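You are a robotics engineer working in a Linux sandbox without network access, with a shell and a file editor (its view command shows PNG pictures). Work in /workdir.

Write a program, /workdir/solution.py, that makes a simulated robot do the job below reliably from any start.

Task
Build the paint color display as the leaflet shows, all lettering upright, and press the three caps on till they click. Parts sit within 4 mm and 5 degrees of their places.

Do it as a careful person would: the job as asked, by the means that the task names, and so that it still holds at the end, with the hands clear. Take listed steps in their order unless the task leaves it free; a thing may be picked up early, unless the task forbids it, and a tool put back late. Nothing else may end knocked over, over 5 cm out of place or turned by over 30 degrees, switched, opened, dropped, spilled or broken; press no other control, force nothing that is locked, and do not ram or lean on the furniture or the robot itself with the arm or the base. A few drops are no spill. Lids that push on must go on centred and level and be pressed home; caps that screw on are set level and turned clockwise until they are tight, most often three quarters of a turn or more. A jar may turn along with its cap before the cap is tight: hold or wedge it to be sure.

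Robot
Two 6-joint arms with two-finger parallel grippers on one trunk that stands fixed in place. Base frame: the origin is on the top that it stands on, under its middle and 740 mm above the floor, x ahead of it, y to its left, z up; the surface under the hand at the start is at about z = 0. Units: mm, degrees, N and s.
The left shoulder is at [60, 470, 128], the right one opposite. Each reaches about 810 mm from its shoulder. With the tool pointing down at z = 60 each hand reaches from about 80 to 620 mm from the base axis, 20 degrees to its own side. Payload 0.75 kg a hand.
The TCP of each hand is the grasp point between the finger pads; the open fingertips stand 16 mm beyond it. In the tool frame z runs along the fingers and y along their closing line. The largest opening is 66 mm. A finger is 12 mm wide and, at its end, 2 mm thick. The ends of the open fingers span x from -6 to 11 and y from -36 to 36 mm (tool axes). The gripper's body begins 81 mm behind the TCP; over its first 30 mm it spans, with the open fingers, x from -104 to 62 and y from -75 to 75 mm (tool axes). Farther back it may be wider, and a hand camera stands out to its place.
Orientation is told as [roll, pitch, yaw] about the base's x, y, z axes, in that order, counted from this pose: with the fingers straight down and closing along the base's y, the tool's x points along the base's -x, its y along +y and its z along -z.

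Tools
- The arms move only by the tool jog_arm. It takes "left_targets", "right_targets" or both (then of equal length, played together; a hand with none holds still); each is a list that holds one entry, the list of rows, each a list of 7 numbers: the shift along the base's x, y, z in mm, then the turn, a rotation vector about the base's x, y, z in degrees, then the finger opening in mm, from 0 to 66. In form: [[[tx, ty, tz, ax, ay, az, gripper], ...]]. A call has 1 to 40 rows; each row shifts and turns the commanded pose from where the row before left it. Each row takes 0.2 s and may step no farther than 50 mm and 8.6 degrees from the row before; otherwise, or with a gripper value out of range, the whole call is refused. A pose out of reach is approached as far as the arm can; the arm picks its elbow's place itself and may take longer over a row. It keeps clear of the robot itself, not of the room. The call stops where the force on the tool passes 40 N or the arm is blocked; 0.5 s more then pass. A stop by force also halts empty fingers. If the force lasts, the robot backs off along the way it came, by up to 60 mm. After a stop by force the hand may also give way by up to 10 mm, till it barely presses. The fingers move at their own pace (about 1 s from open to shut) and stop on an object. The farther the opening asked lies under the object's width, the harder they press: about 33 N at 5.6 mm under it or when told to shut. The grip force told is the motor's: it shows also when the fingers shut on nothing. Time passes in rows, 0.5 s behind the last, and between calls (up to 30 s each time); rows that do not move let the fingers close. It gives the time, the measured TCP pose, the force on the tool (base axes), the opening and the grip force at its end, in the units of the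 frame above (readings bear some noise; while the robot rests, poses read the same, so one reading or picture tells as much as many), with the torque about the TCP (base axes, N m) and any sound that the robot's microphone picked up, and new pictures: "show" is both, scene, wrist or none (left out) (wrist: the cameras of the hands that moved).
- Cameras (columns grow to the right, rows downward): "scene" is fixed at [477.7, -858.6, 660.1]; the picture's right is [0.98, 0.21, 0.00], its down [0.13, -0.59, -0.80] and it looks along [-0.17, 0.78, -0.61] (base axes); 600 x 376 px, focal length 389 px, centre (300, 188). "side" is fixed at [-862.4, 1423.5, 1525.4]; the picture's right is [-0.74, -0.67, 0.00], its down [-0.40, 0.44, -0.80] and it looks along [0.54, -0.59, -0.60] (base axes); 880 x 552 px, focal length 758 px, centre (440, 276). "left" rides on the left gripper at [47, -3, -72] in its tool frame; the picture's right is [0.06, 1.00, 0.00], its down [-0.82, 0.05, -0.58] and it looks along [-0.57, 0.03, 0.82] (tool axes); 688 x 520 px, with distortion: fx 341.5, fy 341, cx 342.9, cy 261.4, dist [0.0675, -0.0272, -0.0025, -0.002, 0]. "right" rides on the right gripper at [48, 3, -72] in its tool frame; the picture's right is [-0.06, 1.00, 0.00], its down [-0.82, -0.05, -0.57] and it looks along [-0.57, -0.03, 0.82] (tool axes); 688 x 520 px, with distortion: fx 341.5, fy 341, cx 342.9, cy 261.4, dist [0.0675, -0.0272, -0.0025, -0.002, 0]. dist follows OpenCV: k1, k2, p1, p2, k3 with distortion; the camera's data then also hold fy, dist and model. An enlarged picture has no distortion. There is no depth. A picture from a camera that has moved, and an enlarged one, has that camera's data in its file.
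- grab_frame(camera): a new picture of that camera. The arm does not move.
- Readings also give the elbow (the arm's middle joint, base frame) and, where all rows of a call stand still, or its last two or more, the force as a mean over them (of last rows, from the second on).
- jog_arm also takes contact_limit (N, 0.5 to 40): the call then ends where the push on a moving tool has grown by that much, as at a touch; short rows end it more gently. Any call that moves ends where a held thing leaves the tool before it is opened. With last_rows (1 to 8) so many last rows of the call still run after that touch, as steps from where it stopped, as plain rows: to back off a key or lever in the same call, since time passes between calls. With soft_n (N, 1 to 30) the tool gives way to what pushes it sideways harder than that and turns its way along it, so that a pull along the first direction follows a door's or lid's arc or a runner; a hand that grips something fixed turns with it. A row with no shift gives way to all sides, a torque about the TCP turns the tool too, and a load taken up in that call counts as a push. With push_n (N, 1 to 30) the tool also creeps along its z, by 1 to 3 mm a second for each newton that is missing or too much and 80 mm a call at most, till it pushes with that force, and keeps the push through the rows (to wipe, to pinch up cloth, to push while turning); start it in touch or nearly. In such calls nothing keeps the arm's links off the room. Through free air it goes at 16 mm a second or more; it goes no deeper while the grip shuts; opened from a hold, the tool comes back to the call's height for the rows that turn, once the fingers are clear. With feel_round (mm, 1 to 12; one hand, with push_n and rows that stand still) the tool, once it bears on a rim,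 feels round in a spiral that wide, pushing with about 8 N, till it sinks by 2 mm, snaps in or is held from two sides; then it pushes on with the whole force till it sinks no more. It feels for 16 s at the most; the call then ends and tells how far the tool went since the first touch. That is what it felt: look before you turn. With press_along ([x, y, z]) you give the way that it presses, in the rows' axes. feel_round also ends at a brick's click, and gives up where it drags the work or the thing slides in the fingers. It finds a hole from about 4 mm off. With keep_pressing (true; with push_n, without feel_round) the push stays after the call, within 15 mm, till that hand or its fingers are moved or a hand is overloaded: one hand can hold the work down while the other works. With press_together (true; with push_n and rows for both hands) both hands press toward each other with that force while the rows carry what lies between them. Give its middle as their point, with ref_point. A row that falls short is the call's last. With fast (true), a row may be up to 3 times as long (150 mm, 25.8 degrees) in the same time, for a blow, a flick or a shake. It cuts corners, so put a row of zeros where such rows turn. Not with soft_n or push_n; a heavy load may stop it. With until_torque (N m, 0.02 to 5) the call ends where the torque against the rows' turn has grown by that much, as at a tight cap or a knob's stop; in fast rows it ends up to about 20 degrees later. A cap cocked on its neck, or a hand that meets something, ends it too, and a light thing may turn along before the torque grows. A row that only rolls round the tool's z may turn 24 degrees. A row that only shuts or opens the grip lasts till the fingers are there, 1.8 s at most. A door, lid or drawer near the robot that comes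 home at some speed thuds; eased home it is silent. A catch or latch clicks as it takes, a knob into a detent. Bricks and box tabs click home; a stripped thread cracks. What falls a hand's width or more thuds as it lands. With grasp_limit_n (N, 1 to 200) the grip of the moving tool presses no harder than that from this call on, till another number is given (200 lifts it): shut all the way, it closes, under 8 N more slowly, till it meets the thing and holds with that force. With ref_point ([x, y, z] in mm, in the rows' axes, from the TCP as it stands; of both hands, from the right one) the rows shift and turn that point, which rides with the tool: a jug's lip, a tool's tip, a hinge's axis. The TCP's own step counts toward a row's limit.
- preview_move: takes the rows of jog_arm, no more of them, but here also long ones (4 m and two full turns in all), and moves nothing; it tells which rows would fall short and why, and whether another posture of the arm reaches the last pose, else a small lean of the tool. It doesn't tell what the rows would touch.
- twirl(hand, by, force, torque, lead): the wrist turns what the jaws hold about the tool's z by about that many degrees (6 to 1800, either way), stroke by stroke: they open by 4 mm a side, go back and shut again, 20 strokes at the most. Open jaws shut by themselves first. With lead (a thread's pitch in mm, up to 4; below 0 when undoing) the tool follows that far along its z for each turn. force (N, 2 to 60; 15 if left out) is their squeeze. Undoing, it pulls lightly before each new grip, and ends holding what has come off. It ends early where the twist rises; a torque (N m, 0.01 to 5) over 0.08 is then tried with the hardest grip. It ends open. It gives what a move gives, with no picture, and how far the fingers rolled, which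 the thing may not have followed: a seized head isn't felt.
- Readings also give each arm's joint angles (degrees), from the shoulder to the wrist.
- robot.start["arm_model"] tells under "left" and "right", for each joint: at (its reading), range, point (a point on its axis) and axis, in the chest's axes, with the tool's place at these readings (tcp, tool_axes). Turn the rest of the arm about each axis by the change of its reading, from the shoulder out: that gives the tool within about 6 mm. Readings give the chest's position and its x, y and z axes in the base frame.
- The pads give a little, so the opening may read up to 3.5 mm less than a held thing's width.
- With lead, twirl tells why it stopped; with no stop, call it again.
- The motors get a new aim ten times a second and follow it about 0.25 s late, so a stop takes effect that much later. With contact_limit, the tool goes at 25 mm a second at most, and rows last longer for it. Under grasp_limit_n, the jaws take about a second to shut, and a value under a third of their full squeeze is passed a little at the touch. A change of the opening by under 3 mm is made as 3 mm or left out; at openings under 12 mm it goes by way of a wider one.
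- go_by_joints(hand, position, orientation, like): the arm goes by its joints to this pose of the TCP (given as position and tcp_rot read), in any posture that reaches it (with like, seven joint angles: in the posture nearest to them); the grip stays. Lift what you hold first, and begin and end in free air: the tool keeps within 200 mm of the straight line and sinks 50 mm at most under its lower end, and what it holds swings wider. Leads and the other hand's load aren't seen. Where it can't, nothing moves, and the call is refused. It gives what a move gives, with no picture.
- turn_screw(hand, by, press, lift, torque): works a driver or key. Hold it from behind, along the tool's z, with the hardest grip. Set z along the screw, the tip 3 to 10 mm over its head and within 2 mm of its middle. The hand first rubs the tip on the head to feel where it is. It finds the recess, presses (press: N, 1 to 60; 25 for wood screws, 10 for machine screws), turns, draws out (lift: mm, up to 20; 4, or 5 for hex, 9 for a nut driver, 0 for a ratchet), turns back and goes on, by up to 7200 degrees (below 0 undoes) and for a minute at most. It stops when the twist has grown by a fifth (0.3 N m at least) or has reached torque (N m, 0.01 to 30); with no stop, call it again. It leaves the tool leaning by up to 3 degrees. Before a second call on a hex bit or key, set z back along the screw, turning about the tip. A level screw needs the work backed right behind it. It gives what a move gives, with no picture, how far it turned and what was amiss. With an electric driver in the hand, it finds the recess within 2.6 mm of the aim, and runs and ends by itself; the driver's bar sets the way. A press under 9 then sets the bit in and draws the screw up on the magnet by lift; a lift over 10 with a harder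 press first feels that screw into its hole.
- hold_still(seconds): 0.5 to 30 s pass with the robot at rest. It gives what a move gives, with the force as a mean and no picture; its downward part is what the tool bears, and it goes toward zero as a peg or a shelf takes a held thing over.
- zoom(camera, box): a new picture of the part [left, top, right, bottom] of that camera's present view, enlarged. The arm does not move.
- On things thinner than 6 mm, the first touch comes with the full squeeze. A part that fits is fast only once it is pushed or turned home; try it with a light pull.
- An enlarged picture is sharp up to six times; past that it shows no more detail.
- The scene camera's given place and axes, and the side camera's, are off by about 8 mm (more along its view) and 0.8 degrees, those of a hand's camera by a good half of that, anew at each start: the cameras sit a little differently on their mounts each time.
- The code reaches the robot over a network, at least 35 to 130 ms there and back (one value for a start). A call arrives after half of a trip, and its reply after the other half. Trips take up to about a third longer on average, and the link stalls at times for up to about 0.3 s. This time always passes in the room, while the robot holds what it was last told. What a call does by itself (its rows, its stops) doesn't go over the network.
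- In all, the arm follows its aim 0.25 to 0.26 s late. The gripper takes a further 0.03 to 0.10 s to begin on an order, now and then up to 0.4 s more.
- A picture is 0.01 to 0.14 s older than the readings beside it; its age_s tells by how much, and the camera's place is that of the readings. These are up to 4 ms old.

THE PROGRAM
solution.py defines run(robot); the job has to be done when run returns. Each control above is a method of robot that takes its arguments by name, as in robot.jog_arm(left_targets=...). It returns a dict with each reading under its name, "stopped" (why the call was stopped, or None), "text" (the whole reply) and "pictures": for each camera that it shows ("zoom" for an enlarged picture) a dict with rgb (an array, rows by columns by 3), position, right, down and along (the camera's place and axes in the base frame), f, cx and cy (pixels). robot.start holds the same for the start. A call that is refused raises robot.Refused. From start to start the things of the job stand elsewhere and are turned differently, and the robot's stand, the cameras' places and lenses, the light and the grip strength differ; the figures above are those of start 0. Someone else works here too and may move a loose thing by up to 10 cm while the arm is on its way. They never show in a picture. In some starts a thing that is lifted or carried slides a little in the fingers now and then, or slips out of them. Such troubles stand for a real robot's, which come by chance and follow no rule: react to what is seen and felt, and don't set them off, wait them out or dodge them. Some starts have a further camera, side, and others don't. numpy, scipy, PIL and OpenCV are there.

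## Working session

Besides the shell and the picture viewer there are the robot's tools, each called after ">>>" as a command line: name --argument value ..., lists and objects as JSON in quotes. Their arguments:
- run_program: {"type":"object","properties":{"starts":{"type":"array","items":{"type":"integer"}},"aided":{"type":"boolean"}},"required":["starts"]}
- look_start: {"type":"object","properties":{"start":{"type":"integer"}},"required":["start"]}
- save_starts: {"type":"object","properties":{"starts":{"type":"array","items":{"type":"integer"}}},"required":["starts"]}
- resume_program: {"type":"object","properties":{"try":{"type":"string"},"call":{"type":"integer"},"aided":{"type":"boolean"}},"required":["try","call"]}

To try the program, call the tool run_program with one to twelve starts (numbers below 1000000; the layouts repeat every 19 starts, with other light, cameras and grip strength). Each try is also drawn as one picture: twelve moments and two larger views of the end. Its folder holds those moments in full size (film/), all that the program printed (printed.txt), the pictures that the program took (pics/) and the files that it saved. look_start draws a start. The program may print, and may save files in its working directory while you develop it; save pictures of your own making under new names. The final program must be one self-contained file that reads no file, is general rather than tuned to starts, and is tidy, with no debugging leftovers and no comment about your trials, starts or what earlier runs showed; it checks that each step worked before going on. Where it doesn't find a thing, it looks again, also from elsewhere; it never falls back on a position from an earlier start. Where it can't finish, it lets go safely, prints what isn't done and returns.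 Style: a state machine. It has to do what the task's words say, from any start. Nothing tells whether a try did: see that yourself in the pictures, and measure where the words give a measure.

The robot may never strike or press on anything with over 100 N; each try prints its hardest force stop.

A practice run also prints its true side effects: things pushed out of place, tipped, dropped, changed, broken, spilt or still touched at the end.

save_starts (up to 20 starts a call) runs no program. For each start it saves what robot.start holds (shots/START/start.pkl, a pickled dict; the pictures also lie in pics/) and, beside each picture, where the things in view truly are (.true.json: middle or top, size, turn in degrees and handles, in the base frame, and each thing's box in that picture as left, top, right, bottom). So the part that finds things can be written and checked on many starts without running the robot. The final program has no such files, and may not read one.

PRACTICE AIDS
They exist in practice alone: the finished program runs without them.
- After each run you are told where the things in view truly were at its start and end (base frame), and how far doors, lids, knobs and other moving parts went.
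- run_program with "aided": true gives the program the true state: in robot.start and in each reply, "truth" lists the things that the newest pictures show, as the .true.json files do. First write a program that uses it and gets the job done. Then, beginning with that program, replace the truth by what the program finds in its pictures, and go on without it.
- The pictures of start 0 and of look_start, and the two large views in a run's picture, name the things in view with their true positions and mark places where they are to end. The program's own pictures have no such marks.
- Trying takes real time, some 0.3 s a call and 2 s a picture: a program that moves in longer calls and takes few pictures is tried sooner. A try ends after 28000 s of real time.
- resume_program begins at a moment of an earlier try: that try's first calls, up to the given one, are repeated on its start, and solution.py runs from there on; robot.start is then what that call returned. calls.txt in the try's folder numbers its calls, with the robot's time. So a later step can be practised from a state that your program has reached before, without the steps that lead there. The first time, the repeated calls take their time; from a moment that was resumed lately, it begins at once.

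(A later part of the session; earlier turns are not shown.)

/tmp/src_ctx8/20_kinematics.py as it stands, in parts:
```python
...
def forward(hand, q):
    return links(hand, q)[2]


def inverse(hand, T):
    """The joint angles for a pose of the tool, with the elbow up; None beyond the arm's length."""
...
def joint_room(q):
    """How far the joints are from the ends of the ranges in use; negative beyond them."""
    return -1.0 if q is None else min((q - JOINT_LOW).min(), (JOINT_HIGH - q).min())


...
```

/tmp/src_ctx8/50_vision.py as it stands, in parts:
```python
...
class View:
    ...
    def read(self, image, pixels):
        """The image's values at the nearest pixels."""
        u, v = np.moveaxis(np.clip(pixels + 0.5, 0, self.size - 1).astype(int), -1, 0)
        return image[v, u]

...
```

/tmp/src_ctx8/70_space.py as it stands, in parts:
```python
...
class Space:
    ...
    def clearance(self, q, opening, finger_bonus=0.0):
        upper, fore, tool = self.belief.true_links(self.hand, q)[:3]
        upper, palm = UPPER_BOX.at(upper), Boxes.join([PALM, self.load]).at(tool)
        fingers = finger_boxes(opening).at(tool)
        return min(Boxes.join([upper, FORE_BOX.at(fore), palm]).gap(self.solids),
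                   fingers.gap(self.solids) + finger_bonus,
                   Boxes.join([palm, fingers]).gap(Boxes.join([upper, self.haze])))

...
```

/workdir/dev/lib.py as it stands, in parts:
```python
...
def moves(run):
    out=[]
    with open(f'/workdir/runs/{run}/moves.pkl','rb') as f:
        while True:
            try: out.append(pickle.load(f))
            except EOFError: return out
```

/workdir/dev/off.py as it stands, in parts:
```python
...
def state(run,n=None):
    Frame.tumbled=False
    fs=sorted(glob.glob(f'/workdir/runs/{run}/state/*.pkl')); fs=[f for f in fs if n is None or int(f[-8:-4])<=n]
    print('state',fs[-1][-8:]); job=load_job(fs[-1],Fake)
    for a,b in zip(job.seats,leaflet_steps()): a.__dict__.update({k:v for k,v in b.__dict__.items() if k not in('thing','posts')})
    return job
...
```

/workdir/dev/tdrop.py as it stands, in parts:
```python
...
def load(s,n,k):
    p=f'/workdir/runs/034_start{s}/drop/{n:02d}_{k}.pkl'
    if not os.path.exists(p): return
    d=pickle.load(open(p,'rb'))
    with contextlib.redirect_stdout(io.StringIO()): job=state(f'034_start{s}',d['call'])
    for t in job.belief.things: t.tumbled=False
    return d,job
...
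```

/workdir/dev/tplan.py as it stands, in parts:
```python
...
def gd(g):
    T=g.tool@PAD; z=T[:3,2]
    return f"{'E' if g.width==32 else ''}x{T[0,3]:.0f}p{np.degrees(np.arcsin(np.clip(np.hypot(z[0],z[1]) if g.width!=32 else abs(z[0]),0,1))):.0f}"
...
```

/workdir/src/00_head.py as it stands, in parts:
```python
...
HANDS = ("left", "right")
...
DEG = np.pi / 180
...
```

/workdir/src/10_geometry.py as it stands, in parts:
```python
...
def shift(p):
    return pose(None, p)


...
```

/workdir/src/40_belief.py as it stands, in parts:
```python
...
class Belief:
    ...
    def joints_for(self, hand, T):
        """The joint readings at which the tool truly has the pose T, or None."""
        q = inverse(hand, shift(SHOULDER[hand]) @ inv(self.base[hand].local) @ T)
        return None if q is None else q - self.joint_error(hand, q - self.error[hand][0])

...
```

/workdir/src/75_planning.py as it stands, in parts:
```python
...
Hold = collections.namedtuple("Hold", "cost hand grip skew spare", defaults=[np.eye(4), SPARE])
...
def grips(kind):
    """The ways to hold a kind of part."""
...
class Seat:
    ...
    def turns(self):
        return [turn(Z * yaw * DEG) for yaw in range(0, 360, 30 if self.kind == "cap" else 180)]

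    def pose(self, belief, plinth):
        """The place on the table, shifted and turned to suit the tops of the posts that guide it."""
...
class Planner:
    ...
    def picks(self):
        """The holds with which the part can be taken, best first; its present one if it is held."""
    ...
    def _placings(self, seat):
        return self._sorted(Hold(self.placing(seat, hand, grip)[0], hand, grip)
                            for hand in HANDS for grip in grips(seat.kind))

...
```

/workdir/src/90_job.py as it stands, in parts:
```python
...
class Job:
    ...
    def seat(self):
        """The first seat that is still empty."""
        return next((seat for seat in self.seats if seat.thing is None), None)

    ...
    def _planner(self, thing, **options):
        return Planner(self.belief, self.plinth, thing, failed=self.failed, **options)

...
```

```bash
cd /workdir; cat src/80_skills.py; cat src/70_space.py
```

```text
# ---------------------------------------------------------------------------- getting about and looking

SURVEY = [(220, 60, 300, 10, 0), (330, 130, 290, 8, 0), (120, 170, 300, 12, -80), (130, 290, 310, 22, 0),
          (280, 300, 300, 15, 0), (260, 500, 300, 17, 20), (430, 470, 280, 14, 0), (430, 280, 270, 5, 0)]
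PARK = {hand: pose(DOWN, [250, 430 * SIDE[hand], 300]) for hand in HANDS}


class Scout:
    """Moves the arms through free space and brings their cameras to bear."""

    def __init__(self, robot):
        self.belief = belief = Belief(robot.start)
        self.plinth, _, holder, _ = (belief.add(name, name) for name in ("plinth", "tray", "holder", "leaflet"))
        self.seats = leaflet_steps()
        self.parts = [belief.add(seat.name, seat.kind)
                      for seat in sorted(self.seats, key=lambda seat: -SHAPES[seat.kind].size.max())]
        for k, post in enumerate(part for part in self.parts if part.kind == "post"):
            belief.put(post, holder, shift([(k - 1) * HOLDER_PITCH, HOLDER_ROW, 93 - HOLDER_TOP]),
                       spread([0.7, 0.7, 0.3], [0.5, 0.5, 1.0]))
            post.known = False
        self.arms, self.eyes = Arms(robot, belief), Eyes(robot, belief)
        self.fixed_cameras = [camera for camera in belief.camera if camera not in HANDS]
        self.rng = np.random.default_rng(0)

    def held(self, hand):
        return next((thing for thing in self.parts if thing.parent == hand), None)

    def go(self, hand, T):
        """Takes a clear way to a pose of the tool."""
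        belief, goal, opening = self.belief, self.belief.joints_for(hand, T), self.belief.opening[hand]
        if joint_room(goal) < -3 * DEG:
            raise Setback(f"the {hand} arm cannot reach that far")
        if abs(goal - belief.joints[hand]).max() < 0.5 * DEG:
            return
        try:
            corners = Space(belief, hand).route(goal, opening, thorough=False)
        except Setback:
            if T is not PARK[hand] and not self.held(OTHER[hand]):
                self.go(OTHER[hand], PARK[OTHER[hand]])
            corners = Space(belief, hand).route(goal, opening)
        tight = min(Space(belief, hand).clearance(q, opening) for q in (belief.joints[hand], goal)) < 8
        self.arms.anchor(hand)
        self.arms.sweep(hand, corners, 20 if tight else 30 if self.held(hand) else 45)
        self.arms.relax(hand)

    def go_with(self, hand, T, opening):
        """Goes to a pose with an empty hand and sets its opening, at whichever end is the safe one."""
        if opening < self.belief.opening[hand] - 1.5:
            self.arms.set_grip(hand, opening)
        self.go(hand, T)
        if opening > self.belief.opening[hand] + 1.5:
            self.arms.set_grip(hand, opening)

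    def park(self):
        for hand in sorted(HANDS, key=lambda hand: -self.belief.tool(hand)[1, 3] * SIDE[hand]):
            self.go(hand, PARK[hand])

    def reach_boxes(self, hand, poses):
        joints = [self.belief.joints_for(hand, T) for T in poses]
        return Boxes.join(self.belief.arm_boxes(hand, q, OPEN) for q in joints if q is not None)

    def make_room(self, hand, poses):
        """Parks the idle arm if it is close to where the other one is going to work."""
        other = OTHER[hand]
        if not self.held(other) and self.reach_boxes(hand, poses).gap(self.belief.arm_boxes(other), 60) < 60:
            self.go(other, PARK[other])

    def withdraw(self, hand):
        """Backs an empty hand away from what is near it, by the way that leaves most room."""
        belief, tool = self.belief, self.belief.tool(hand)
        space, best = Space(belief, hand), (-np.inf, None)
        for way in (-tool[:3, 2], Z, unit(Z - tool[:3, 2])):
            least = np.inf
            for far in (8, 16, 25, 35, 45, 55, 65, 75):
                q = belief.joints_for(hand, shift(way * far) @ tool)
                if joint_room(q) < -3 * DEG:
                    break
                room = space.clearance(q, belief.opening[hand])
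                least = min(least, room)
                if far >= 25:
                    best = max(best, (least + 0.3 * min(room, 20) - 0.02 * far, way * far), key=lambda entry: entry[0])
        if best[1] is not None:
            self.arms.slide(hand, shift(best[1]) @ tool, 8, free=False)

    def lift(self, hand, least=0.0):
        """Raises a held part until it is free of its guides."""
        belief, tool, space = self.belief, self.belief.tool(hand), Space(self.belief, hand)
        goals = [shift(Z * height) @ tool for height in np.arange(least, 170, 10)]
        goal = next((T for T in goals if space.load.at(T).gap(space.solids) > 6), goals[0])
        if apart(tool, goal)[0] > 1:
            self.arms.slide(hand, goal, 5, free=False)

    def survey(self, again=False):
        """Looks over the table with all cameras; a second time from other poses, till all is found."""
        belief = self.belief
        self.park()
        for camera in self.fixed_cameras if again else []:
            self.eyes.study(camera)
        for hand in ("right", "left"):
            for place in SURVEY:
                x, y, z, pitch, yaw = self.rng.normal(place, np.array([30, 30, 10, 6, 25]) * again)
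                T = pose(rot(Z * yaw * SIDE[hand] * DEG) @ rot(Y * pitch * DEG) @ DOWN, [x, y * SIDE[hand], z])
                if (self.eyes.missing() or not again) and Space(belief, hand).cost(T, OPEN) < np.inf:
                    self.go_with(hand, T, OPEN)
                    self.eyes.study(hand, calibrating=True)
            self.go(hand, PARK[hand])
        for camera in [] if again else self.fixed_cameras:
            self.eyes.study(camera, calibrating=True)

    def search_round(self, thing):
        """Looks at the table round the place where a thing was last known to be."""
        points, used = np.array([[*self.belief.where(thing)[:2, 3], 25]]), []
        for hand in sorted(HANDS, key=lambda hand: -points[0, 1] * SIDE[hand]) * 2:
            if thing in self.eyes.missing() and self.watch(hand, points, np.diag([1, 1, 0]), used):
                self.eyes.study(hand)

    def _viewpoints(self, hand, points, shunned, used, more):
        """Poses from which a hand's camera sees the points anew, and across the shunned directions."""
        belief, target, options = self.belief, points.mean(0), []
        things, robot = belief.thing_boxes(), Boxes.join([belief.arm_boxes(OTHER[hand]), MAST])
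        for azimuth, elevation, far in itertools.product(np.arange(0, 360, 20) * DEG, np.array([12, 28, 45, 62]) * DEG,
                                                         (200, 270, 360, 470)):
            ray = -rot(Z * azimuth) @ rot(Y * -elevation) @ X
            eye, level = target - far * ray, unit(np.cross(Z, ray))
            shown = 1 - (things.hide(eye, points, 16) | robot.hide(eye, points, 3)).mean()
            worth = shown ** 2 * (1.1 - ray @ shunned @ ray) * 450 / (far + 250)
            worth *= np.prod([0.5 for place in used if ray @ unit(target - place) > 0.9])
            for slant, roll in itertools.product((12 * DEG, 27 * DEG), np.arange(0, 360, 60) * DEG):
                R = rot(ray * roll) @ np.c_[np.cross(level, ray), level, ray] @ rot(Y * slant)
                T = pose(R, eye - R @ belief.mount[hand][:3, 3])
                q = inverse(hand, T)
                if joint_room(q) > 4 * DEG:
                    options.append((worth - 0.03 * (strain(q) + abs(q - belief.joints[hand]).max()), T))
        space = Space(belief, hand, more=more)
        for _, T in sorted(options, key=lambda option: -option[0])[:600]:
            q = belief.joints_for(hand, T)
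            if joint_room(q) > 0 and space.clearance(q, OPEN) > 22:
                yield T

    def watch(self, hand, points, shunned, used, more=()):
        """Brings a hand's camera to bear on some points and notes its place; says whether it could."""
        belief = self.belief
        for T in itertools.islice(self._viewpoints(hand, points, shunned, used, more), 0, 12, 3):
            try:
                Space(belief, hand).route(belief.joints_for(hand, T), belief.opening[hand], thorough=False)
            except Setback:
                continue
            self.go_with(hand, T, OPEN)
            used.append(belief.where(belief.camera[hand])[:3, 3])
            return True
        return False

    def watch_thing(self, hand, thing, used):
        """Brings a hand's camera to bear on a thing's broad side."""
        T = self.belief.where(thing)
        shunned = T[:3, :3] @ np.diag([0, 0, 1] if thing.kind == "post" else [1, 0, 0.6]) @ T[:3, :3].T
        return self.watch(hand, apply(T, thing.shape.skin[0][:12]), shunned * (thing.kind != "cap"), used)
# ---------------------------------------------------------------------------- free space

HAZE = Boxes.of((0, 720, -640, 640, 0, 185), (560, 720, -640, 640, 0, 280))


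def wall(belief):
    """The wall stands right behind the leaflet."""
    leaflet = next(thing for thing in belief.things if thing.kind == "leaflet")
    x = apply(leaflet.local, [(-336, 174, 0), (84, 174, 0)])[:, 0].max() if leaflet.known else 635.0
    return Boxes.of((x, 1000, -1200, 1200, 0, 900))


class Space:
    """What one arm must keep clear of, with the thing that it holds.

    Until the table has been surveyed, the gripper stays above all that may stand on it.
    """

    def __init__(self, belief, hand, without=(), other_arm=True, more=()):
        self.belief, self.hand = belief, hand
        held = [thing for thing in belief.things if thing.parent == hand]
        self.load = Boxes.join(thing.shape.boxes.at(thing.local) for thing in held if thing not in without)
        self.solids = Boxes.join([belief.thing_boxes([*held, *without]), MAST, ARM_FEET, TABLE, wall(belief), *more]
                                 + ([belief.arm_boxes(OTHER[hand]).grown(4)] if other_arm else []))
        self.haze = Boxes.of() if belief.surveyed else HAZE

    def clearance(self, q, opening, finger_bonus=0.0):
        upper, fore, tool = self.belief.true_links(self.hand, q)[:3]
        upper, palm = UPPER_BOX.at(upper), Boxes.join([PALM, self.load]).at(tool)
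        fingers = finger_boxes(opening).at(tool)
        return min(Boxes.join([upper, FORE_BOX.at(fore), palm]).gap(self.solids),
                   fingers.gap(self.solids) + finger_bonus,
                   Boxes.join([palm, fingers]).gap(Boxes.join([upper, self.haze])))

    def cost(self, T, opening):
        """How awkward a pose of the tool is to work in; infinite if it is barred."""
        q = self.belief.joints_for(self.hand, T)
        if strain(q) == np.inf:
            return np.inf
        clearance = self.clearance(q, opening, finger_bonus=5.0)
        return np.inf if clearance < 4.5 else strain(q) + 1.5 * (max(13 - clearance, 0) / 8) ** 2

    def _free(self, a, b, opening, margins, grace):
        """Whether the straight way in the joints is clear; the margin grows away from its ends."""
        length = abs(b - a) @ [550, 550, 450, 220, 250, 120] + 1e-6
        way = 0.0
        while way < length:
            margin = min(margins[0], margins[1] + 0.1 * max(way - grace, 0),
                         margins[2] + 0.1 * max(length - way - grace, 0))
            spare = self.clearance(a + (b - a) * way / length, opening) - margin
            if spare < 0:
                return False
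            way += max(spare + 0.7 * margin, 6.0)
        return True

    def _way_out(self, q, opening):
        """Joint readings that lead up and out of a tight place, found by small random steps."""
        belief, rng, trail, room = self.belief, np.random.default_rng(0), [], self.clearance(q, opening)
        while room < 25 and len(trail) < 30:
            T, best = belief.tool(self.hand, q), (-np.inf, q, room)
            for step, spin in zip(rng.normal([0, 0, 3], 5, (30, 3)), rng.normal(0, 2 * DEG, (30, 3))):
                there = belief.joints_for(self.hand, shift(step) @ T @ turn(spin))
                if joint_room(there) > min(joint_room(q), 0):
                    gained = self.clearance(there, opening)
                    if gained > min(room - 0.3, 12):
                        best = max(best, (gained + 0.25 * step[2], there, gained), key=lambda entry: entry[0])
            _, q, room = best
            trail.append(q)
        return trail

    def route(self, goal, opening, thorough=True):
        """Corners of a clear way to the goal's joint readings: A* over ever more sampled poses."""
        belief, hand, rng = self.belief, self.hand, np.random.default_rng(0)
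        start = belief.joints[hand]
        nodes = [start, goal]
        for q, back, up in itertools.product((start, goal), (0, 35, 70), (0, 30, 70, 150)):
            nodes.append(belief.joints_for(hand, shift(Z * up) @ belief.tool(hand, q) @ shift(Z * -back)))
        nodes += [q - np.eye(6)[1] * lift * DEG for q in (start, goal) for lift in (8, 20)]
        stages = ((12, 16, 25, 1.5), (60, 15, 90, 1.5), (80, 12, 90, 2.5), (160, 9, 200, 4.0))
        for extra, widest, grace, leeway in stages[:4 if thorough else 2]:
            for share in rng.uniform(-0.1, 1.1, extra):
                nodes.append(start + share * (goal - start) + rng.normal([0, -20, 0, 0, 0, 0], 22) * DEG)
            for q in (start, goal) * (extra // 6):
                nodes.append(belief.joints_for(hand, shift(rng.normal([0, 0, 25], 35)) @ belief.tool(hand, q)))
            nodes = nodes[:2] + [q for q in nodes[2:] if joint_room(q) > 0 and self.clearance(q, opening) > 10]
            if leeway > 2:
                nodes += self._way_out(start, opening) + self._way_out(goal, opening)
            margins = [self.clearance(q, opening) - leeway for q in nodes]
            queue, closed = [(0.0, 0.0, [0])], set()
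            while queue:
                _, cost, path = heapq.heappop(queue)
                last = path[-1]
                if last in closed or last and not self._free(nodes[path[-2]], nodes[last], opening,
                                                             (widest, margins[path[-2]], margins[last]), grace):
                    continue
                if last == 1:
                    return [nodes[k] for k in path[1:]]
                closed.add(last)
                for k in set(range(len(nodes))) - closed:
                    way = cost + 0.15 + np.linalg.norm(nodes[k] - nodes[last])
                    heapq.heappush(queue, (way + np.linalg.norm(nodes[k] - goal), way, path + [k]))
        raise Setback(f"no clear way for the {hand} arm")
```

```bash
cd /workdir; ls runs/038_start84 runs/038_start84/film; cat dev/ov.py; python dev/ov.py 038_start84 675 677 681 691 709 712; cat > /tmp/mv.py <<'E'
exec(open('/workdir/dev/lib.py').read())
import pickle,sys
f=open(f'/workdir/runs/{sys.argv[1]}/moves.pkl','rb'); a,b=int(sys.argv[2]),int(sys.argv[3])
while True:
    try: e=pickle.load(f)
    except EOFError: break
    if a<=e['call']<=b:
        h=e['hand']; T0,T1=forward(h,e['q0']),forward(h,e['q1']); A=forward(h,e['aims'][-1])
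        print(e['call'],h,e['why'],len(e['aims']),e['opt'],'grip',round(e['grip'],1),'w',e['width'],'from',T0[:3,3],'to',T1[:3,3],'aim',A[:3,3],'F',e['force'],'q',e['q1']/DEG)
E
python /tmp/mv.py 038_start84 676 690
```

```text
runs/038_start84:
calls.txt
film
film.png
moves.pkl
ov
pics
printed.txt
raw
solution.py
state

runs/038_start84/film:
00_0s.png
01_48s.png
02_97s.png
03_153s.png
04_250s.png
05_382s.png
06_602s.png
07_789s.png
08_978s.png
09_1148s.png
10_1424s.png
11_1694s.png
"""python dev/ov.py run n1 n2 ...: montage of overlays"""
exec(open('/workdir/dev/lib.py').read())
ims=[np.array(Image.open(f'/workdir/runs/{sys.argv[1]}/ov/{int(n):04d}.jpg')) for n in sys.argv[2:]]
montage(ims,cols=min(len(ims),2 if len(ims)<5 else 3),rot180=False,maxw=1500)
676 left _nudge<align 3 {} grip 0.0 w 21.3 from [422.65 160.94 224.36] to [422.96 161.93 216.58] aim [422.35 164.03 222.57] F [-4.6, 2.4, -1.8] q [-39.18  23.6   59.34  -2.73  95.97 140.89]
678 left _nudge<align 3 {} grip 0.0 w 21.3 from [422.96 161.93 216.58] to [422.77 161.45 216.78] aim [421.85 163.9  232.84] F [-1.1, -0.1, -0.7] q [-39.22  23.62  59.26  -2.79  96.   141.07]
679 left _nudge<align 3 {} grip 0.0 w 21.3 from [422.77 161.45 216.78] to [422.77 161.51 216.89] aim [422.17 164.23 232.96] F [-3.1, 2.1, -1.5] q [-39.2   23.6   59.27  -2.82  95.99 141.13]
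680 left _nudge<swing 3 {} grip 0.0 w 21.3 from [422.77 161.51 216.89] to [425.26 159.54 198.99] aim [424.94 160.99 204.96] F [-2.6, 2.8, -1.0] q [-39.22  25.82  59.15  -2.76  96.07 141.09]
682 left follow<slide 7 {} grip 0.0 w 21.3 from [425.26 159.54 198.99] to [425.49 160.33 196.88] aim [424.01 165.89 214.02] F [4.7, -4.2, 5.7] q [-39.19  25.07  60.75  -2.61  94.49 141.24]
683 left push<_snap 14 {'push_n': 10, 'press_along': [0, 0, -1]} grip 0.0 w 21.3 from [425.49 160.33 196.88] to [425.17 161.15 196.77] aim [424.01 165.89 214.02] F [3.7, -3.4, 11.7] q [-39.13  23.64  63.08  -2.62  92.13 141.36]
684 left push<_snap 14 {'push_n': 16, 'press_along': [0, 0, -1]} grip 0.0 w 21.3 from [425.17 161.15 196.77] to [424.89 161.34 195.3 ] aim [425.17 161.15 196.77] F [2.5, -1.6, 17.6] q [-39.13  22.44  65.28  -2.63  89.78 141.37]
685 left _nudge<relax 3 {} grip 0.0 w 21.3 from [424.89 161.34 195.3 ] to [424.06 162.14 195.39] aim [423.48 163.71 211.41] F [5.1, -5.6, 9.1] q [-39.11  22.12  65.75  -2.66  89.56 141.38]
686 left set_grip<lower 2 {} grip 30.8 w 31.5 from [424.06 162.14 195.39] to [424.16 163.76 194.58] aim [423.48 163.71 211.41] F [1.0, -1.3, 1.9] q [-38.93  22.11  65.93  -2.7   89.66 141.57]
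687 left follow<slide 10 {} grip 30.8 w 31.5 from [424.16 163.76 194.58] to [423.77 169.13 233.47] aim [425.79 167.79 247.95] F [-5.7, 3.2, -4.1] q [-38.61  23.1   56.86  -2.35  98.79 141.8 ]
688 right follow<sweep 41 {} grip 66.0 w 65.8 from [510.31   8.93 242.31] to [ 347.39 -421.68   64.13] aim [ 348.52 -424.71   74.61] F [4.0, 0.4, -1.1] q [ -2.63  21.64 104.4   17.96  94.27  26.87]
690 right _nudge<relax 3 {} grip 66.0 w 65.8 from [ 347.39 -421.68   64.13] to [ 347.3  -421.18   64.35] aim [ 351.43 -421.23   70.69] F [0.8, 0.4, 0.5] q [ -2.52  21.58 104.42  17.95  94.24  27.1 ]
```

View /tmp/m.png

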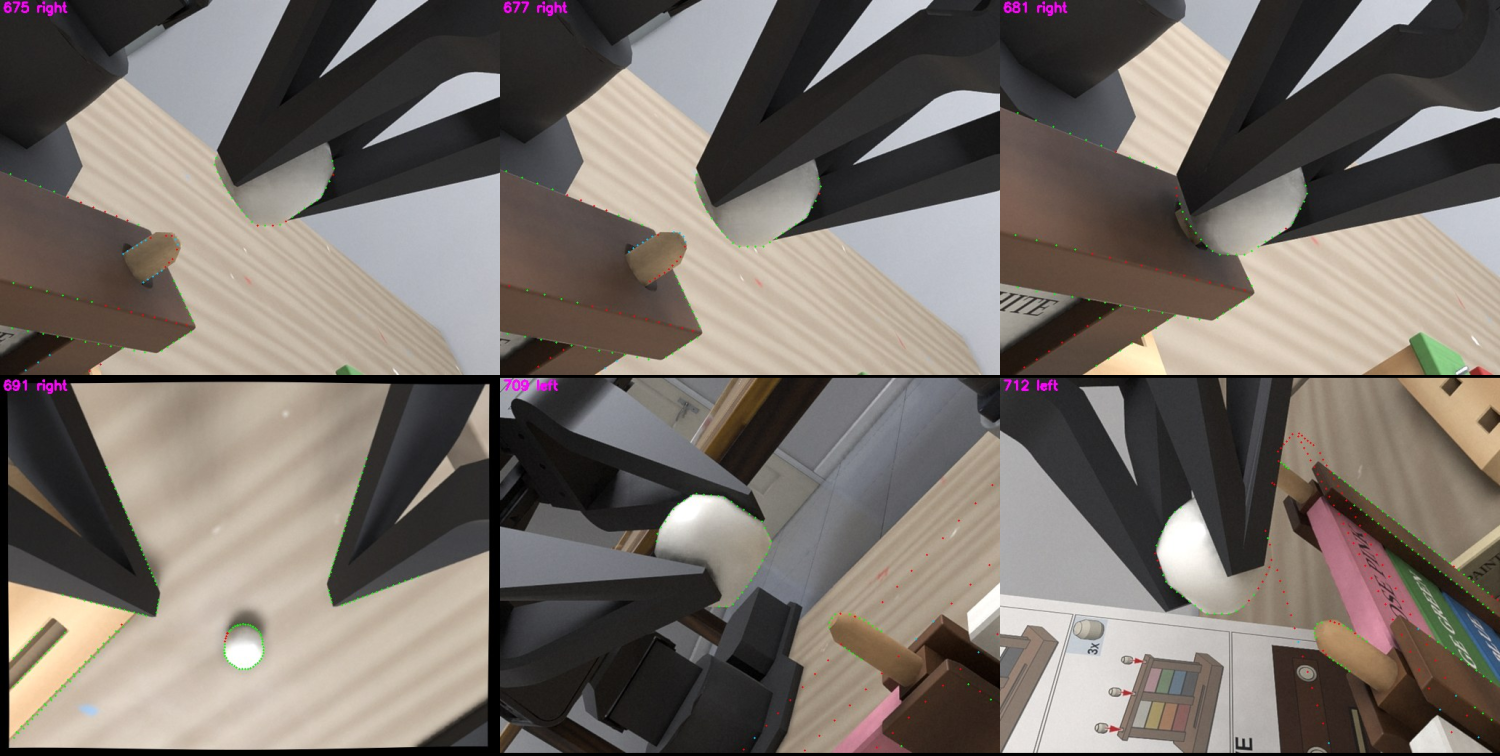

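```bash
cd /workdir; sed -n '1,/def _obstacles/p' src/75_planning.py
```

```text
# ---------------------------------------------------------------------------- grips, seats and plans

PAD, FINGERTIP = shift([2.5, 0, 8]), shift([2.5, 0, 16])
SPARE, BACK = 14.0, 70.0    # the opening beyond a part's width, and the length of the approach

Grip = collections.namedtuple("Grip", "tool width cost")    # the tool's pose in the part's frame
Hold = collections.namedtuple("Hold", "cost hand grip skew spare", defaults=[np.eye(4), SPARE])
Plan = collections.namedtuple("Plan", "cost thing first way place second")

# Where room is short, the hand comes askew, off centre or less wide open; the grip puts that right.
SQUEEZES = ([(PAD @ turn(axis * angle * DEG) @ inv(PAD), SPARE) for axis in (X, Z) for angle in (-12, 12)]
            + [(shift(Y * 4), SPARE), (shift(Y * -4), SPARE), (np.eye(4), 7.0)])


@functools.lru_cache(None)
def grips(kind):
    """The ways to hold a kind of part."""
    def family(faces, width, lengthwise, heights, pitches, cost=0.0):
        return [Grip(face @ flip @ shift([x, 0, z]) @ turn(Y * pitch * DEG) @ pose(DOWN) @ inv(PAD), width,
                     cost + (pitch / 60) ** 2 + 0.5 * (x / 40) ** 2 + 0.1 * k)
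                for face in faces for flip in (np.eye(4), HALF_TURN) for x in lengthwise
                for k, z in enumerate(heights) for pitch in pitches]

    upright, flat, upturned = [np.eye(4)], [FLAT, inv(FLAT)], [turn(Y * np.pi)]
    all_round = [turn(Z * yaw * DEG) for yaw in range(0, 180, 20)]
    families = {
        "post": lambda: (family(upright, 22, [0], [POST_TOP - 18, POST_TOP - 45], range(-90, 91, 15))
                         + family([turn(Z * 90 * DEG)], 24, [0], [POST_TOP - 18, POST_TOP - 45],
                                  range(-90, 91, 15), 0.3)),
        "slat": lambda: (family(upright, 10, [-30, -20, -10, 0, 10, 20, 30], [3, 7], range(-60, 61, 12))
                         + family(flat, 32, [-30, -15, 0, 15, 30], [5, 7], range(-30, 31, 15), 1.0)
                         + family(upturned, 10, [-25, 0, 25], [6], (-30, 0, 30), 2.0)),
        "sign": lambda: (family(upright, 8, [-40, -20, 0, 20, 40], [6], range(-45, 46, 15))
                         + family(upright, 8, [50, 55], [7, 10], range(55, 76, 5), -1.0)
                         + family(upright, 8, [-50, -55], [7, 10], range(-75, -54, 5), -1.0)
                         + family(flat, 32, [-40, -20, 0, 20, 40], [5.5, 7], range(-30, 31, 15), 1.0)
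                         + family(upturned, 8, [-35, 0, 35], [6], (-30, 0, 30), 2.0)),
        "rail": lambda: (family(upright, 28, [-60, -40, -20, 0, 20, 40, 60], [4, 6.5], range(-45, 46, 15))
                         + family(flat, 12, [-50, 0, 50], [4], (-30, 0, 30), 2.0)),
        "cap": lambda: (family(all_round, 23, [0], [0, 2], range(-45, 46, 15))
                        + family(all_round, 23, [0], [0], (-158, -90, 90, 158)))}
    return [grip for grip in families[kind]() if PALM.at(grip.tool).gap(SHAPES[kind].boxes) > 5]


class Seat:
    """A part's place in the plinth's frame.

    `entry` is the height above it at which the part meets its guides, `fence` how much higher
    than that other things stand close by, and `tips` are its points that have to go in.
    """

    def __init__(self, name, kind, place, entry, tips, posts=(), fence=0.0):
        self.name, self.kind, self.place, self.entry, self.posts = name, kind, shift(place), entry, posts
        self.tips, self.fence = np.array(tips, float), fence
        self.play = 4.0 if kind == "sign" else 8.0    # how far the fingers open to let go
        self.aside = -12.0 if kind == "sign" else 0.0    # how far off the row the part is measured
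        self.thing = None

    def turns(self):
        return [turn(Z * yaw * DEG) for yaw in range(0, 360, 30 if self.kind == "cap" else 180)]

    def pose(self, belief, plinth):
        """The place on the table, shifted and turned to suit the tops of the posts that guide it."""
        T = self.place
        if self.posts:
            tops = np.array([apply(belief.relative(seat.thing, plinth)[0], Z * POST_TOP) for seat in self.posts])
            span = tops[-1] - tops[0]
            T = pose(rot(Z * np.arctan2(span[1], span[0])), [*tops.mean(0)[:2], T[2, 3]])
        return belief.where(plinth) @ T


def leaflet_steps():
    """The seats in the leaflet's order.  Seen from the sign's side, the left bay is at -x."""
    top = PLINTH_TOP + POST_BODY
    posts = [Seat("post", "post", (k * POST_PITCH, POST_ROW, PLINTH_TOP - POST_FOOT), TENON,
                  [(-9, 0, -88), (9, 0, -88)]) for k in (-1, 0, 1)]
    rows = (("red", "black"), ("orange", "blue"), ("yellow", "green"), ("white", "pink"))
    slats = [Seat(colour, "slat", ((bay - 0.5) * POST_PITCH, POST_ROW, PLINTH_TOP + 16 + 32 * row),
                  POST_BODY - 32 * row, [(-44, 0, -16), (44, 0, -16)], posts[bay:bay + 2], PIN)
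             for row, colours in enumerate(rows) for bay, colour in enumerate(colours)]
    rail = Seat("rail", "rail", (0, POST_ROW, top + 6), PIN, [(-100, 0, -6), (100, 0, -6)], posts)
    caps = [Seat("cap", "cap", (post.place[0, 3], POST_ROW, top + 23.5), PIN - 12, [(0, 0, -11.5)], [post])
            for post in posts]
    sign = Seat("sign", "sign", (0, SLOT_ROW, PLINTH_TOP - SLOT_DEPTH + 16), SLOT_DEPTH, [(-60, 0, -16), (60, 0, -16)])
    return posts + slats + [rail] + caps + [sign]


class Planner:
    """Chooses hand and grip for a part, and a way from hand to hand where one grip will not do."""

    def __init__(self, belief, plinth, thing, more=(), without=(), failed=()):
        self.belief, self.plinth, self.thing, self.failed = belief, plinth, thing, failed
        self.spaces = {hand: Space(belief, hand, [thing, *without], other_arm=False, more=more) for hand in HANDS}

    @staticmethod
    def _alike(hold, other):
        far, turned = apart(hold.grip.tool, other.grip.tool)
        return hold.hand == other.hand and far < 15 and turned < 20 * DEG

    def _sorted(self, holds):
        """The possible holds, best first; those like one that has failed count as worse."""
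        holds = [hold._replace(cost=hold.cost + sum(self._alike(hold, other) for other in self.failed))
                 for hold in holds if hold.cost < np.inf]
        return sorted(holds, key=lambda hold: hold.cost)

    def _standing(self, hold, T):
        """The cost of picking up or setting down the part at the pose T."""
        space, tool, opening = self.spaces[hold.hand], T @ hold.grip.tool @ hold.skew, hold.grip.width + hold.spare
        cost = space.cost(tool, opening) if tool[2, 2] < 0.1 else np.inf
        for other in (tool @ shift(Z * -BACK / 2), tool @ shift(Z * -BACK), shift(Z * 40) @ tool):
            cost = cost if cost == np.inf else max(cost, space.cost(other, opening))
        return 0.6 * cost

    def picks(self):
        """The holds with which the part can be taken, best first; its present one if it is held."""
        thing = self.thing
        if thing.parent in HANDS:
            return [Hold(0.0, thing.parent, Grip(inv(thing.local), self.belief.opening[thing.parent] + 1.5, 0.0))]
        T = self.belief.where(thing)

        def rated(holds):
            return self._sorted(hold._replace(cost=hold.cost + self._standing(hold, T)) for hold in holds)

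        plain = [Hold(0.3 * grip.cost, hand, grip) for hand in HANDS for grip in grips(thing.kind)]
        holds = rated(plain)
        if (not holds or holds[0].cost > 1.8) and thing.parent is None:
            holds += rated(Hold(hold.cost + 1.0, hold.hand, hold.grip, *squeeze) for hold in plain for squeeze in SQUEEZES)
        return sorted(holds, key=lambda hold: hold.cost)

    def placing(self, seat, hand, grip):
        """The cost of seating the part with a hold, its best turn there, and the height to let go at."""
        best, space, T = (np.inf, None, None), self.spaces[hand], seat.pose(self.belief, self.plinth)
        for spin in seat.turns():
            tool = T @ spin @ grip.tool
            cost = max(strain(inverse(hand, shift(Z * height) @ tool)) for height in (seat.entry, seat.entry + seat.fence + 15))
            heights = np.linspace(seat.entry - 20, 0, int(seat.entry // 8)) if seat.kind == "slat" else [0.0]
            for height in heights if cost < best[0] else []:
                here = space.cost(shift(Z * height) @ tool, grip.width + seat.play - 2)
                if here == np.inf:
                    break
                total = cost + 0.5 * here + height / 50 + 0.7 * grip.cost
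                best = min(best, (total, spin, height), key=lambda entry: entry[0])
        return best

    def _placings(self, seat):
        return self._sorted(Hold(self.placing(seat, hand, grip)[0], hand, grip)
                            for hand in HANDS for grip in grips(seat.kind))

    def touching(self, spot, steps):
        """The best hand and pose for the shut fingertips to touch a spot from above and go on by some steps."""
        best = (np.inf, None, None)
        for hand, yaw, pitch in itertools.product(HANDS, range(0, 360, 15), (0, 15, 30, 45)):
            tool = pose(rot(Z * yaw * DEG) @ rot(Y * pitch * DEG) @ DOWN, spot) @ inv(FINGERTIP)
            cost = max(self.spaces[hand].cost(shift(step) @ tool, 0.0) for step in (25 * Z, 0 * Z, *steps))
            best = min(best, (cost + pitch / 40, hand, tool), key=lambda entry: entry[0])
        if best[0] == np.inf:
            raise Setback(f"no way to touch the {self.thing.name}")
        return best[1:]

    def way_clear(self):
        """The level shift that takes the part out to where there is most room round it."""
        boxes, solids = self.thing.shape.boxes.at(self.belief.where(self.thing)), self._obstacles()
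        if boxes.gap(solids) < -7:
            raise Setback(f"no way to move the {self.thing.name}")

        def worth(step):
            gaps = np.array([boxes.at(shift(step * share)).gap(solids, 45) for share in np.linspace(0, 1, 9)])
            return gaps[-1] + 10 * min(gaps.min() - min(gaps[0], 0), 0) - 0.08 * np.linalg.norm(step)

        steps = [rot(Z * angle * DEG) @ X * far for angle in range(0, 360, 15) for far in (30, 50, 75, 110, 150)]
        return max((step for step in steps if (abs(boxes.centre[0] + step - [300, 0, 0]) < [240, 520, 200]).all()),
                   key=worth, default=unit(-boxes.centre[0] * [1, 1, 0]) * 80)

    def _obstacles(self):
```

```bash
cd /workdir; cat src/20_kinematics.py; sed -n '/def joints_for/,/^$/p;/def true_links/,/^$/p' src/40_belief.py; grep -n "def finger_boxes" -A22 src/30_shapes.py
```

```text
# ---------------------------------------------------------------------------- the arms' build
# Joints: yaw, shoulder, elbow, forearm roll, wrist pitch, tool roll.

SHOULDER = {hand: np.array([60.0, 470.0 * SIDE[hand], 128.1]) for hand in HANDS}
UPPER_ARM, BEND, FOREARM, HAND = 305.9, 11.216 * DEG, 299.83, 199.8
JOINT_LOW = np.array([-120, -85, 22, -165, 14, -170]) * DEG
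JOINT_HIGH = np.array([120, 66, 165, 165, 120, 170]) * DEG
DOWN = np.diag([-1.0, 1.0, -1.0])

PALM = Boxes.of((-19, 24, -75, 75, -106, -81), (24, 32, -75, 75, -106, -98), (24, 63, -9, 9, -96, -72),
                (-104, 24, -26, 26, -150, -106), (-45, -19, -24, 24, -106, -90), (-35, 35, -38, 38, -215, -140))
FINGER = ((-3, 9, 0, 4, 8, 16), (-6, 12, 0, 7, 0, 8), (-9, 14, 0, 10, -10, 0), (-12, 17, 0.5, 13, -20, -10),
          (-20, 25, 1, 22, -40, -20), (-26, 30, 2, 27, -58, -40), (-21, 26, 2, 27.5, -81, -58))
UPPER_BOX = Boxes.of((-30, 30, -45, 45, 90, UPPER_ARM + 30))
FORE_BOX = Boxes.of((-30, 30, -42, 42, -30, FOREARM + 10))
MAST = Boxes.of((-50, 50, -50, 50, 0, 250), (-120, 30, -50, 50, 250, 700))
ARM_FEET = Boxes.join(Boxes.of((-98, 98, -40, 40, 0, 15), (-62, 62, -26, 26, 15, 95)).at(
    pose(rot(Z * k * 45 * DEG), SHOULDER[hand] * [1, 1, 0])) for hand in HANDS for k in range(4))

TABLE = Boxes.of((-200, 900, -1200, 1200, -50, 0), (-100, 900, 670, 1200, 0, 120), (-100, 900, -1200, -690, 0, 120))


def links(hand, q):
    """The poses of upper arm, forearm and tool, and each joint's axis with a point on it."""
    base = rot(Z * q[0])
    upper = pose(base @ rot(Y * (q[1] + BEND)), SHOULDER[hand])
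    fore = pose(base @ rot(Y * (q[1] + q[2])), apply(upper, Z * UPPER_ARM))
    wrist = apply(fore, Z * FOREARM)
    rolled = fore[:3, :3] @ rot(Z * q[3])
    R = rolled @ rot(Y * q[4]) @ rot(Z * q[5])
    axes = np.array([Z, base[:, 1], base[:, 1], fore[:3, 2], rolled[:, 1], R[:, 2]])
    points = np.array([SHOULDER[hand], SHOULDER[hand], fore[:3, 3], wrist, wrist, wrist])
    return upper, fore, pose(R, wrist + HAND * R[:, 2]), axes, points


def forward(hand, q):
    return links(hand, q)[2]


def inverse(hand, T):
    """The joint angles for a pose of the tool, with the elbow up; None beyond the arm's length."""
    wrist = T[:3, 3] - HAND * T[:3, 2] - SHOULDER[hand]
    cosine = (wrist @ wrist - UPPER_ARM ** 2 - FOREARM ** 2) / (2 * UPPER_ARM * FOREARM)
    if abs(cosine) > 1:
        return None
    fold = np.arccos(cosine)
    yaw = np.arctan2(wrist[1], wrist[0])
    lean = (np.arctan2(np.hypot(*wrist[:2]), wrist[2])
            - np.arctan2(FOREARM * np.sin(fold), UPPER_ARM + FOREARM * cosine))
    M = (rot(Z * yaw) @ rot(Y * (lean + fold))).T @ T[:3, :3]
    return np.array([yaw, lean - BEND, fold + BEND, np.arctan2(M[1, 2], M[0, 2]),
                     np.arccos(np.clip(M[2, 2], -1, 1)), np.arctan2(M[2, 1], -M[2, 0])])


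def joint_room(q):
    """How far the joints are from the ends of the ranges in use; negative beyond them."""
    return -1.0 if q is None else min((q - JOINT_LOW).min(), (JOINT_HIGH - q).min())


def strain(q):
    """How awkward a posture is, with the elbow counting most; infinite beyond the ranges in use."""
    if joint_room(q) < 0:
        return np.inf
    lack = np.maximum(1 - np.minimum(q - JOINT_LOW, JOINT_HIGH - q) / ([15, 10, 38, 15, 15, 15] * np.array(DEG)), 0)
    return lack ** 2 @ [1, 1, 3, 1, 1, 1]


@functools.lru_cache(256)
def finger_boxes(opening):
    g = opening / 2
    return Boxes.of(*[(x0, x1, s * (g + y0), s * (g + y1), z0, z1)
                      for s in (1, -1) for x0, x1, y0, y1, z0, z1 in FINGER])


@functools.lru_cache(256)
def gripper_boxes(opening):
    return Boxes.join([finger_boxes(opening), PALM])


def read_tool(reading, hand):
    roll, pitch, yaw = np.radians(reading[hand + "_tcp_rot"])
    return pose(rot(Z * yaw) @ rot(Y * pitch) @ rot(X * roll) @ DOWN, reading[hand + "_position"])


def read_joints(reading, hand):
    """The joint angles that agree best with their rounded readings and with the tool's."""
    q = np.radians(reading[hand + "_joint angles"])[[0, 1, 3, 4, 5, 6]]
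    q[[0, 3, 5]] *= -SIDE[hand]
    _, _, tool, axes, points = links(hand, q)
    T, scale = read_tool(reading, hand), 0.6 * DEG
    J = np.c_[np.cross(axes, tool[:3, 3] - points) * scale, axes].T
    miss = np.r_[(T[:3, 3] - tool[:3, 3]) * scale, unrot(T[:3, :3] @ tool[:3, :3].T)]
    return q + np.linalg.solve(J.T @ J + np.eye(6), J.T @ miss)


def read_camera(picture):
    U, _, V = np.linalg.svd(np.array([picture["right"], picture["down"], picture["along"]]).T)
    return pose(U @ V, picture["position"])
    def true_links(self, hand, q=None):
        """As links(), with the errors known so far."""
        q = self.joints[hand] if q is None else q
        B = self.base[hand].local @ shift(-SHOULDER[hand])
        upper, fore, tool, axes, points = links(hand, q + self.joint_error(hand, q))
        return B @ upper, B @ fore, B @ tool, axes @ B[:3, :3].T, apply(B, points)

    def joints_for(self, hand, T):
        """The joint readings at which the tool truly has the pose T, or None."""
        q = inverse(hand, shift(SHOULDER[hand]) @ inv(self.base[hand].local) @ T)
        return None if q is None else q - self.joint_error(hand, q - self.error[hand][0])
```

```bash
cd /workdir; cat dev/off.py; cat dev/tplan.py; ls runs/038_start91/state | tail -22 | tr '\n' ' '; cat dev/ed.py
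```

```text
"""offline access to a saved job state: job=state('025_start31',159)"""
exec(open('/workdir/dev/lib.py').read())
import os
def say(*a): print(*a)
_h=open('/workdir/dev/hooks.py').read(); exec(_h[_h.index('CLASSES='):])
_m=open('/workdir/dev/main.py').read(); exec(_m[:_m.index('def truth_line')])
class Fake:
    start={}
    class Refused(Exception): pass
def state(run,n=None):
    Frame.tumbled=False
    fs=sorted(glob.glob(f'/workdir/runs/{run}/state/*.pkl')); fs=[f for f in fs if n is None or int(f[-8:-4])<=n]
    print('state',fs[-1][-8:]); job=load_job(fs[-1],Fake)
    for a,b in zip(job.seats,leaflet_steps()): a.__dict__.update({k:v for k,v in b.__dict__.items() if k not in('thing','posts')})
    return job
def nearest(b,hand,q=None,opening=None):
    q=b.joints[hand] if q is None else q; opening=b.opening[hand] if opening is None else opening
    up,fo,to=b.true_links(hand,q)[:3]; parts=dict(upper=UPPER_BOX.at(up),fore=FORE_BOX.at(fo),palm=PALM.at(to),fingers=finger_boxes(opening).at(to))
    for t in b.things:
        if t.parent==hand: parts['load']=t.shape.boxes.at(to@t.local)
    obs={t.name+str(k):t.shape.boxes.at(b.where(t)) for k,t in enumerate(b.things) if t.known and t.parent!=hand}; obs.update(mast=MAST,feet=ARM_FEET,room=TABLE,wall=wall(b),other=b.arm_boxes(OTHER[hand]).grown(4))
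    r=[(round(p.gap(o),1),pn,on) for pn,p in parts.items() for on,o in obs.items()]+[(round(p.gap(parts['upper']),1),pn,'upper') for pn,p in parts.items() if pn in('palm','fingers','load')]
    return [(float(a),x,y) for a,x,y in sorted(r)[:3]]
exec(open('/workdir/dev/lib.py').read())
def say(*a): pass
def gd(g):
    T=g.tool@PAD; z=T[:3,2]
    return f"{'E' if g.width==32 else ''}x{T[0,3]:.0f}p{np.degrees(np.arcsin(np.clip(np.hypot(z[0],z[1]) if g.width!=32 else abs(z[0]),0,1))):.0f}"
for s in map(int,sys.argv[1:]):
    b=load_belief(f'/workdir/dev/bel/{s}.pkl',s); pl=b.things[0]; out=[]; t0=time.time()
    for seat in leaflet_steps():
        cands=[t for t in b.things if t.known and t.name==seat.name and t.parent is not pl]
        if not cands: continue
        p=min((Planner(b,pl,t).plan(seat) for t in cands),key=lambda p:p.cost); seat.thing=p.thing
        if p.cost==np.inf: out.append(f'{seat.name}:NONE({len(Planner(b,pl,p.thing).picks())})')
        else:
            last=p.second or p.first; h=Planner(b,pl,p.thing).placing(seat,last.hand,last.grip)[2]
            out.append(f"{seat.name}:{p.cost:.1f}{p.first.hand[0].upper()}{gd(p.first.grip)}"+(f">{p.way}>{last.hand[0].upper()}{gd(last.grip)}" if p.second else '')+(f"h{h:.0f}" if h else ''))
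        b.put(p.thing,pl,seat.place,spread(.5,.5))
    print(s,f'{time.time()-t0:.0f}s',' '.join(out),flush=True)
0630.pkl 0642.pkl 0654.pkl 0669.pkl 0681.pkl 0690.pkl 0708.pkl 0727.pkl 0733.pkl 0746.pkl 0752.pkl 0766.pkl 0772.pkl 0785.pkl 0791.pkl 0804.pkl 0810.pkl 0826.pkl 0832.pkl 0845.pkl 0851.pkl 0855.pkl def sub(p,a,b):
    p=p if p.startswith('/') else __import__('glob').glob(f'/workdir/src/{p}*')[0]
    s=open(p).read(); assert s.count(a)==1,(p,a,s.count(a)); open(p,'w').write(s.replace(a,b))
def cut(p,a,b,new):
    p=__import__('glob').glob(f'/workdir/src/{p}*')[0]; s=open(p).read(); i=s.index(a); j=s.index(b,i) if b else len(s); open(p,'w').write(s[:i]+new+s[j:])
```

View /workdir/runs/038_start91/film/11_1741s.png

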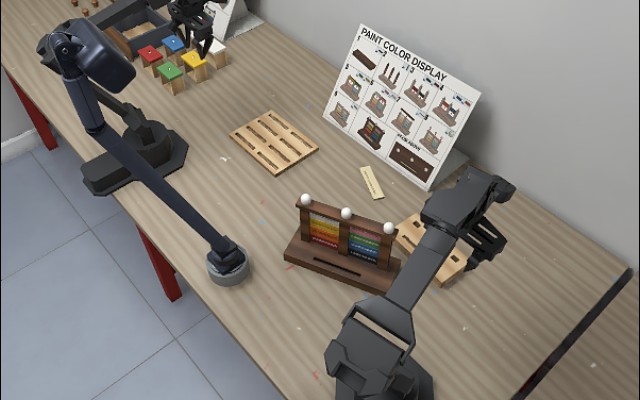

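```bash
cd /workdir; cat > /tmp/t1.py <<'E'
exec(open('/workdir/dev/off.py').read())
job=state('038_start91',708); b=job.belief; sign=[t for t in b.things if t.kind=='sign'][0]; seat=job.seat
P=job._planner(sign); print('picks',[(gd(h),round(h.cost,1)) for h in P.picks()[:8]])
print('placings',[(gd(h),round(h.cost,1)) for h in P._placings(seat)[:8]])
T=seat.pose(b,job.plinth)
for hand in HANDS:
  for g in grips('sign'):
    for k,spin in enumerate(seat.turns()):
        tool=T@spin@g.tool; q=b.joints_for(hand,tool)
        if q is None: continue
        c=P.spaces[hand].clearance(q,g.width+2,5.0)
        if c>2:
            qs=[inverse(hand,shift(Z*h)@tool) for h in (0,seat.entry,seat.entry+15)]
            print(hand,gd(Hold(0,hand,g)),k,'clear',round(c,1),'room',[round(joint_room(x)/DEG) for x in qs],np.round(q/DEG))
E
python /tmp/t1.py | head -90; python dev/tplan.py 15
```

```text
state 0708.pkl
picks [('Rx0p15', np.float64(0.0)), ('Rx0p15', np.float64(0.0)), ('Rx-20p15', np.float64(0.1)), ('Rx20p15', np.float64(0.1)), ('Rx20p15', np.float64(0.1)), ('Rx-20p15', np.float64(0.1)), ('Rx0p30', np.float64(0.1)), ('Rx0p30', np.float64(0.1))]
placings [('Rx55p60', np.float64(2.1)), ('Rx-55p60', np.float64(2.1)), ('Rx55p60', np.float64(2.1)), ('Rx-55p60', np.float64(2.1)), ('Rx-50p65', np.float64(2.2)), ('Rx50p65', np.float64(2.2)), ('Rx-55p60', np.float64(2.2)), ('Rx55p60', np.float64(2.2))]
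right Rx50p60 0 clear 4.1 room [20, 20, 20] [ 18.   8. 146.  71.  66.  28.]
right Rx50p60 0 clear 4.1 room [20, 20, 20] [ 18.   8. 146.  70.  66.  29.]
right Rx55p55 0 clear 3.3 room [20, 20, 21] [ 19.   5. 146.  67.  62.  34.]
right Rx55p60 0 clear 7.2 room [20, 20, 20] [ 17.   8. 146.  70.  66.  28.]
right Rx55p55 0 clear 3.3 room [20, 20, 21] [ 19.   4. 145.  67.  63.  34.]
right Rx55p60 0 clear 7.9 room [20, 20, 21] [ 17.   8. 146.  69.  67.  29.]
right Rx-50p60 1 clear 4.1 room [20, 20, 20] [ 18.   8. 146.  71.  66.  28.]
right Rx-50p60 1 clear 4.1 room [20, 20, 20] [ 18.   8. 146.  70.  66.  29.]
right Rx-55p55 1 clear 3.3 room [20, 20, 21] [ 19.   5. 146.  67.  62.  34.]
right Rx-55p60 1 clear 7.2 room [20, 20, 20] [ 17.   8. 146.  70.  66.  28.]
right Rx-55p55 1 clear 3.3 room [20, 20, 21] [ 19.   4. 145.  67.  63.  34.]
right Rx-55p60 1 clear 7.9 room [20, 20, 21] [ 17.   8. 146.  69.  67.  29.]
right Rx-50p70 1 clear 3.9 room [10, 13, 16] [  15.   15.  146.   75.   74. -161.]
right Rx-50p65 1 clear 6.6 room [15, 18, 20] [  17.   11.  146.   73.   70. -156.]
right Rx-50p60 1 clear 4.1 room [20, 20, 20] [  19.    7.  146.   71.   66. -151.]
right Rx-50p70 1 clear 4.9 room [11, 13, 17] [  15.   15.  146.   74.   74. -160.]
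right Rx-50p65 1 clear 6.6 room [15, 18, 20] [  17.   11.  146.   73.   70. -155.]
right Rx-50p60 1 clear 4.1 room [20, 20, 21] [  19.    7.  146.   70.   66. -150.]
right Rx-55p70 1 clear 4.4 room [10, 13, 16] [  14.   15.  145.   73.   74. -161.]
right Rx-55p65 1 clear 6.6 room [14, 17, 20] [  15.   11.  146.   72.   70. -156.]
right Rx-55p60 1 clear 6.4 room [20, 20, 21] [  17.    7.  146.   70.   66. -151.]
right Rx-55p55 1 clear 3.3 room [20, 20, 21] [  20.    4.  145.   67.   62. -145.]
right Rx-55p75 1 clear 4.5 room [6, 9, 12] [  12.   19.  145.   74.   79. -164.]
right Rx-55p70 1 clear 7.4 room [11, 13, 17] [  14.   15.  145.   73.   75. -160.]
right Rx-55p65 1 clear 6.6 room [15, 18, 20] [  15.   11.  146.   72.   71. -155.]
right Rx-55p60 1 clear 6.6 room [20, 20, 21] [  17.    7.  146.   69.   67. -150.]
right Rx-55p55 1 clear 3.3 room [20, 20, 21] [  20.    3.  145.   67.   63. -144.]
right Rx50p70 0 clear 3.9 room [10, 13, 16] [  15.   15.  146.   75.   74. -161.]
right Rx50p65 0 clear 6.6 room [15, 18, 20] [  17.   11.  146.   73.   70. -156.]
right Rx50p60 0 clear 4.1 room [20, 20, 20] [  19.    7.  146.   71.   66. -151.]
right Rx50p70 0 clear 4.9 room [11, 13, 17] [  15.   15.  146.   74.   74. -160.]
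right Rx50p65 0 clear 6.6 room [15, 18, 20] [  17.   11.  146.   73.   70. -155.]
right Rx50p60 0 clear 4.1 room [20, 20, 21] [  19.    7.  146.   70.   66. -150.]
right Rx55p70 0 clear 4.4 room [10, 13, 16] [  14.   15.  145.   73.   74. -161.]
right Rx55p65 0 clear 6.6 room [14, 17, 20] [  15.   11.  146.   72.   70. -156.]
right Rx55p60 0 clear 6.4 room [20, 20, 21] [  17.    7.  146.   70.   66. -151.]
right Rx55p55 0 clear 3.3 room [20, 20, 21] [  20.    4.  145.   67.   62. -145.]
right Rx55p75 0 clear 4.5 room [6, 9, 12] [  12.   19.  145.   74.   79. -164.]
right Rx55p70 0 clear 7.4 room [11, 13, 17] [  14.   15.  145.   73.   75. -160.]
right Rx55p65 0 clear 6.6 room [15, 18, 20] [  15.   11.  146.   72.   71. -155.]
right Rx55p60 0 clear 6.6 room [20, 20, 21] [  17.    7.  146.   69.   67. -150.]
right Rx55p55 0 clear 3.3 room [20, 20, 21] [  20.    3.  145.   67.   63. -144.]
15 25s post:0.0Rx0p0 post:0.0Rx0p0 post:0.0Rx0p0 red:4.6LEx15p0>air>REx-15p15h37 black:2.8Lx0p24>table>Rx-10p12h59 orange:2.3Lx-10p36h64 blue:1.8Rx10p36h64 yellow:2.0Lx10p36h33 green:2.9Lx10p60h46 white:0.6Lx-10p36 pink:0.0Rx0p12 rail:0.5Rx0p15 cap:0.5Rx0p15 cap:0.9Rx0p15 sign:3.9Rx0p15>table>Rx-55p60
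```

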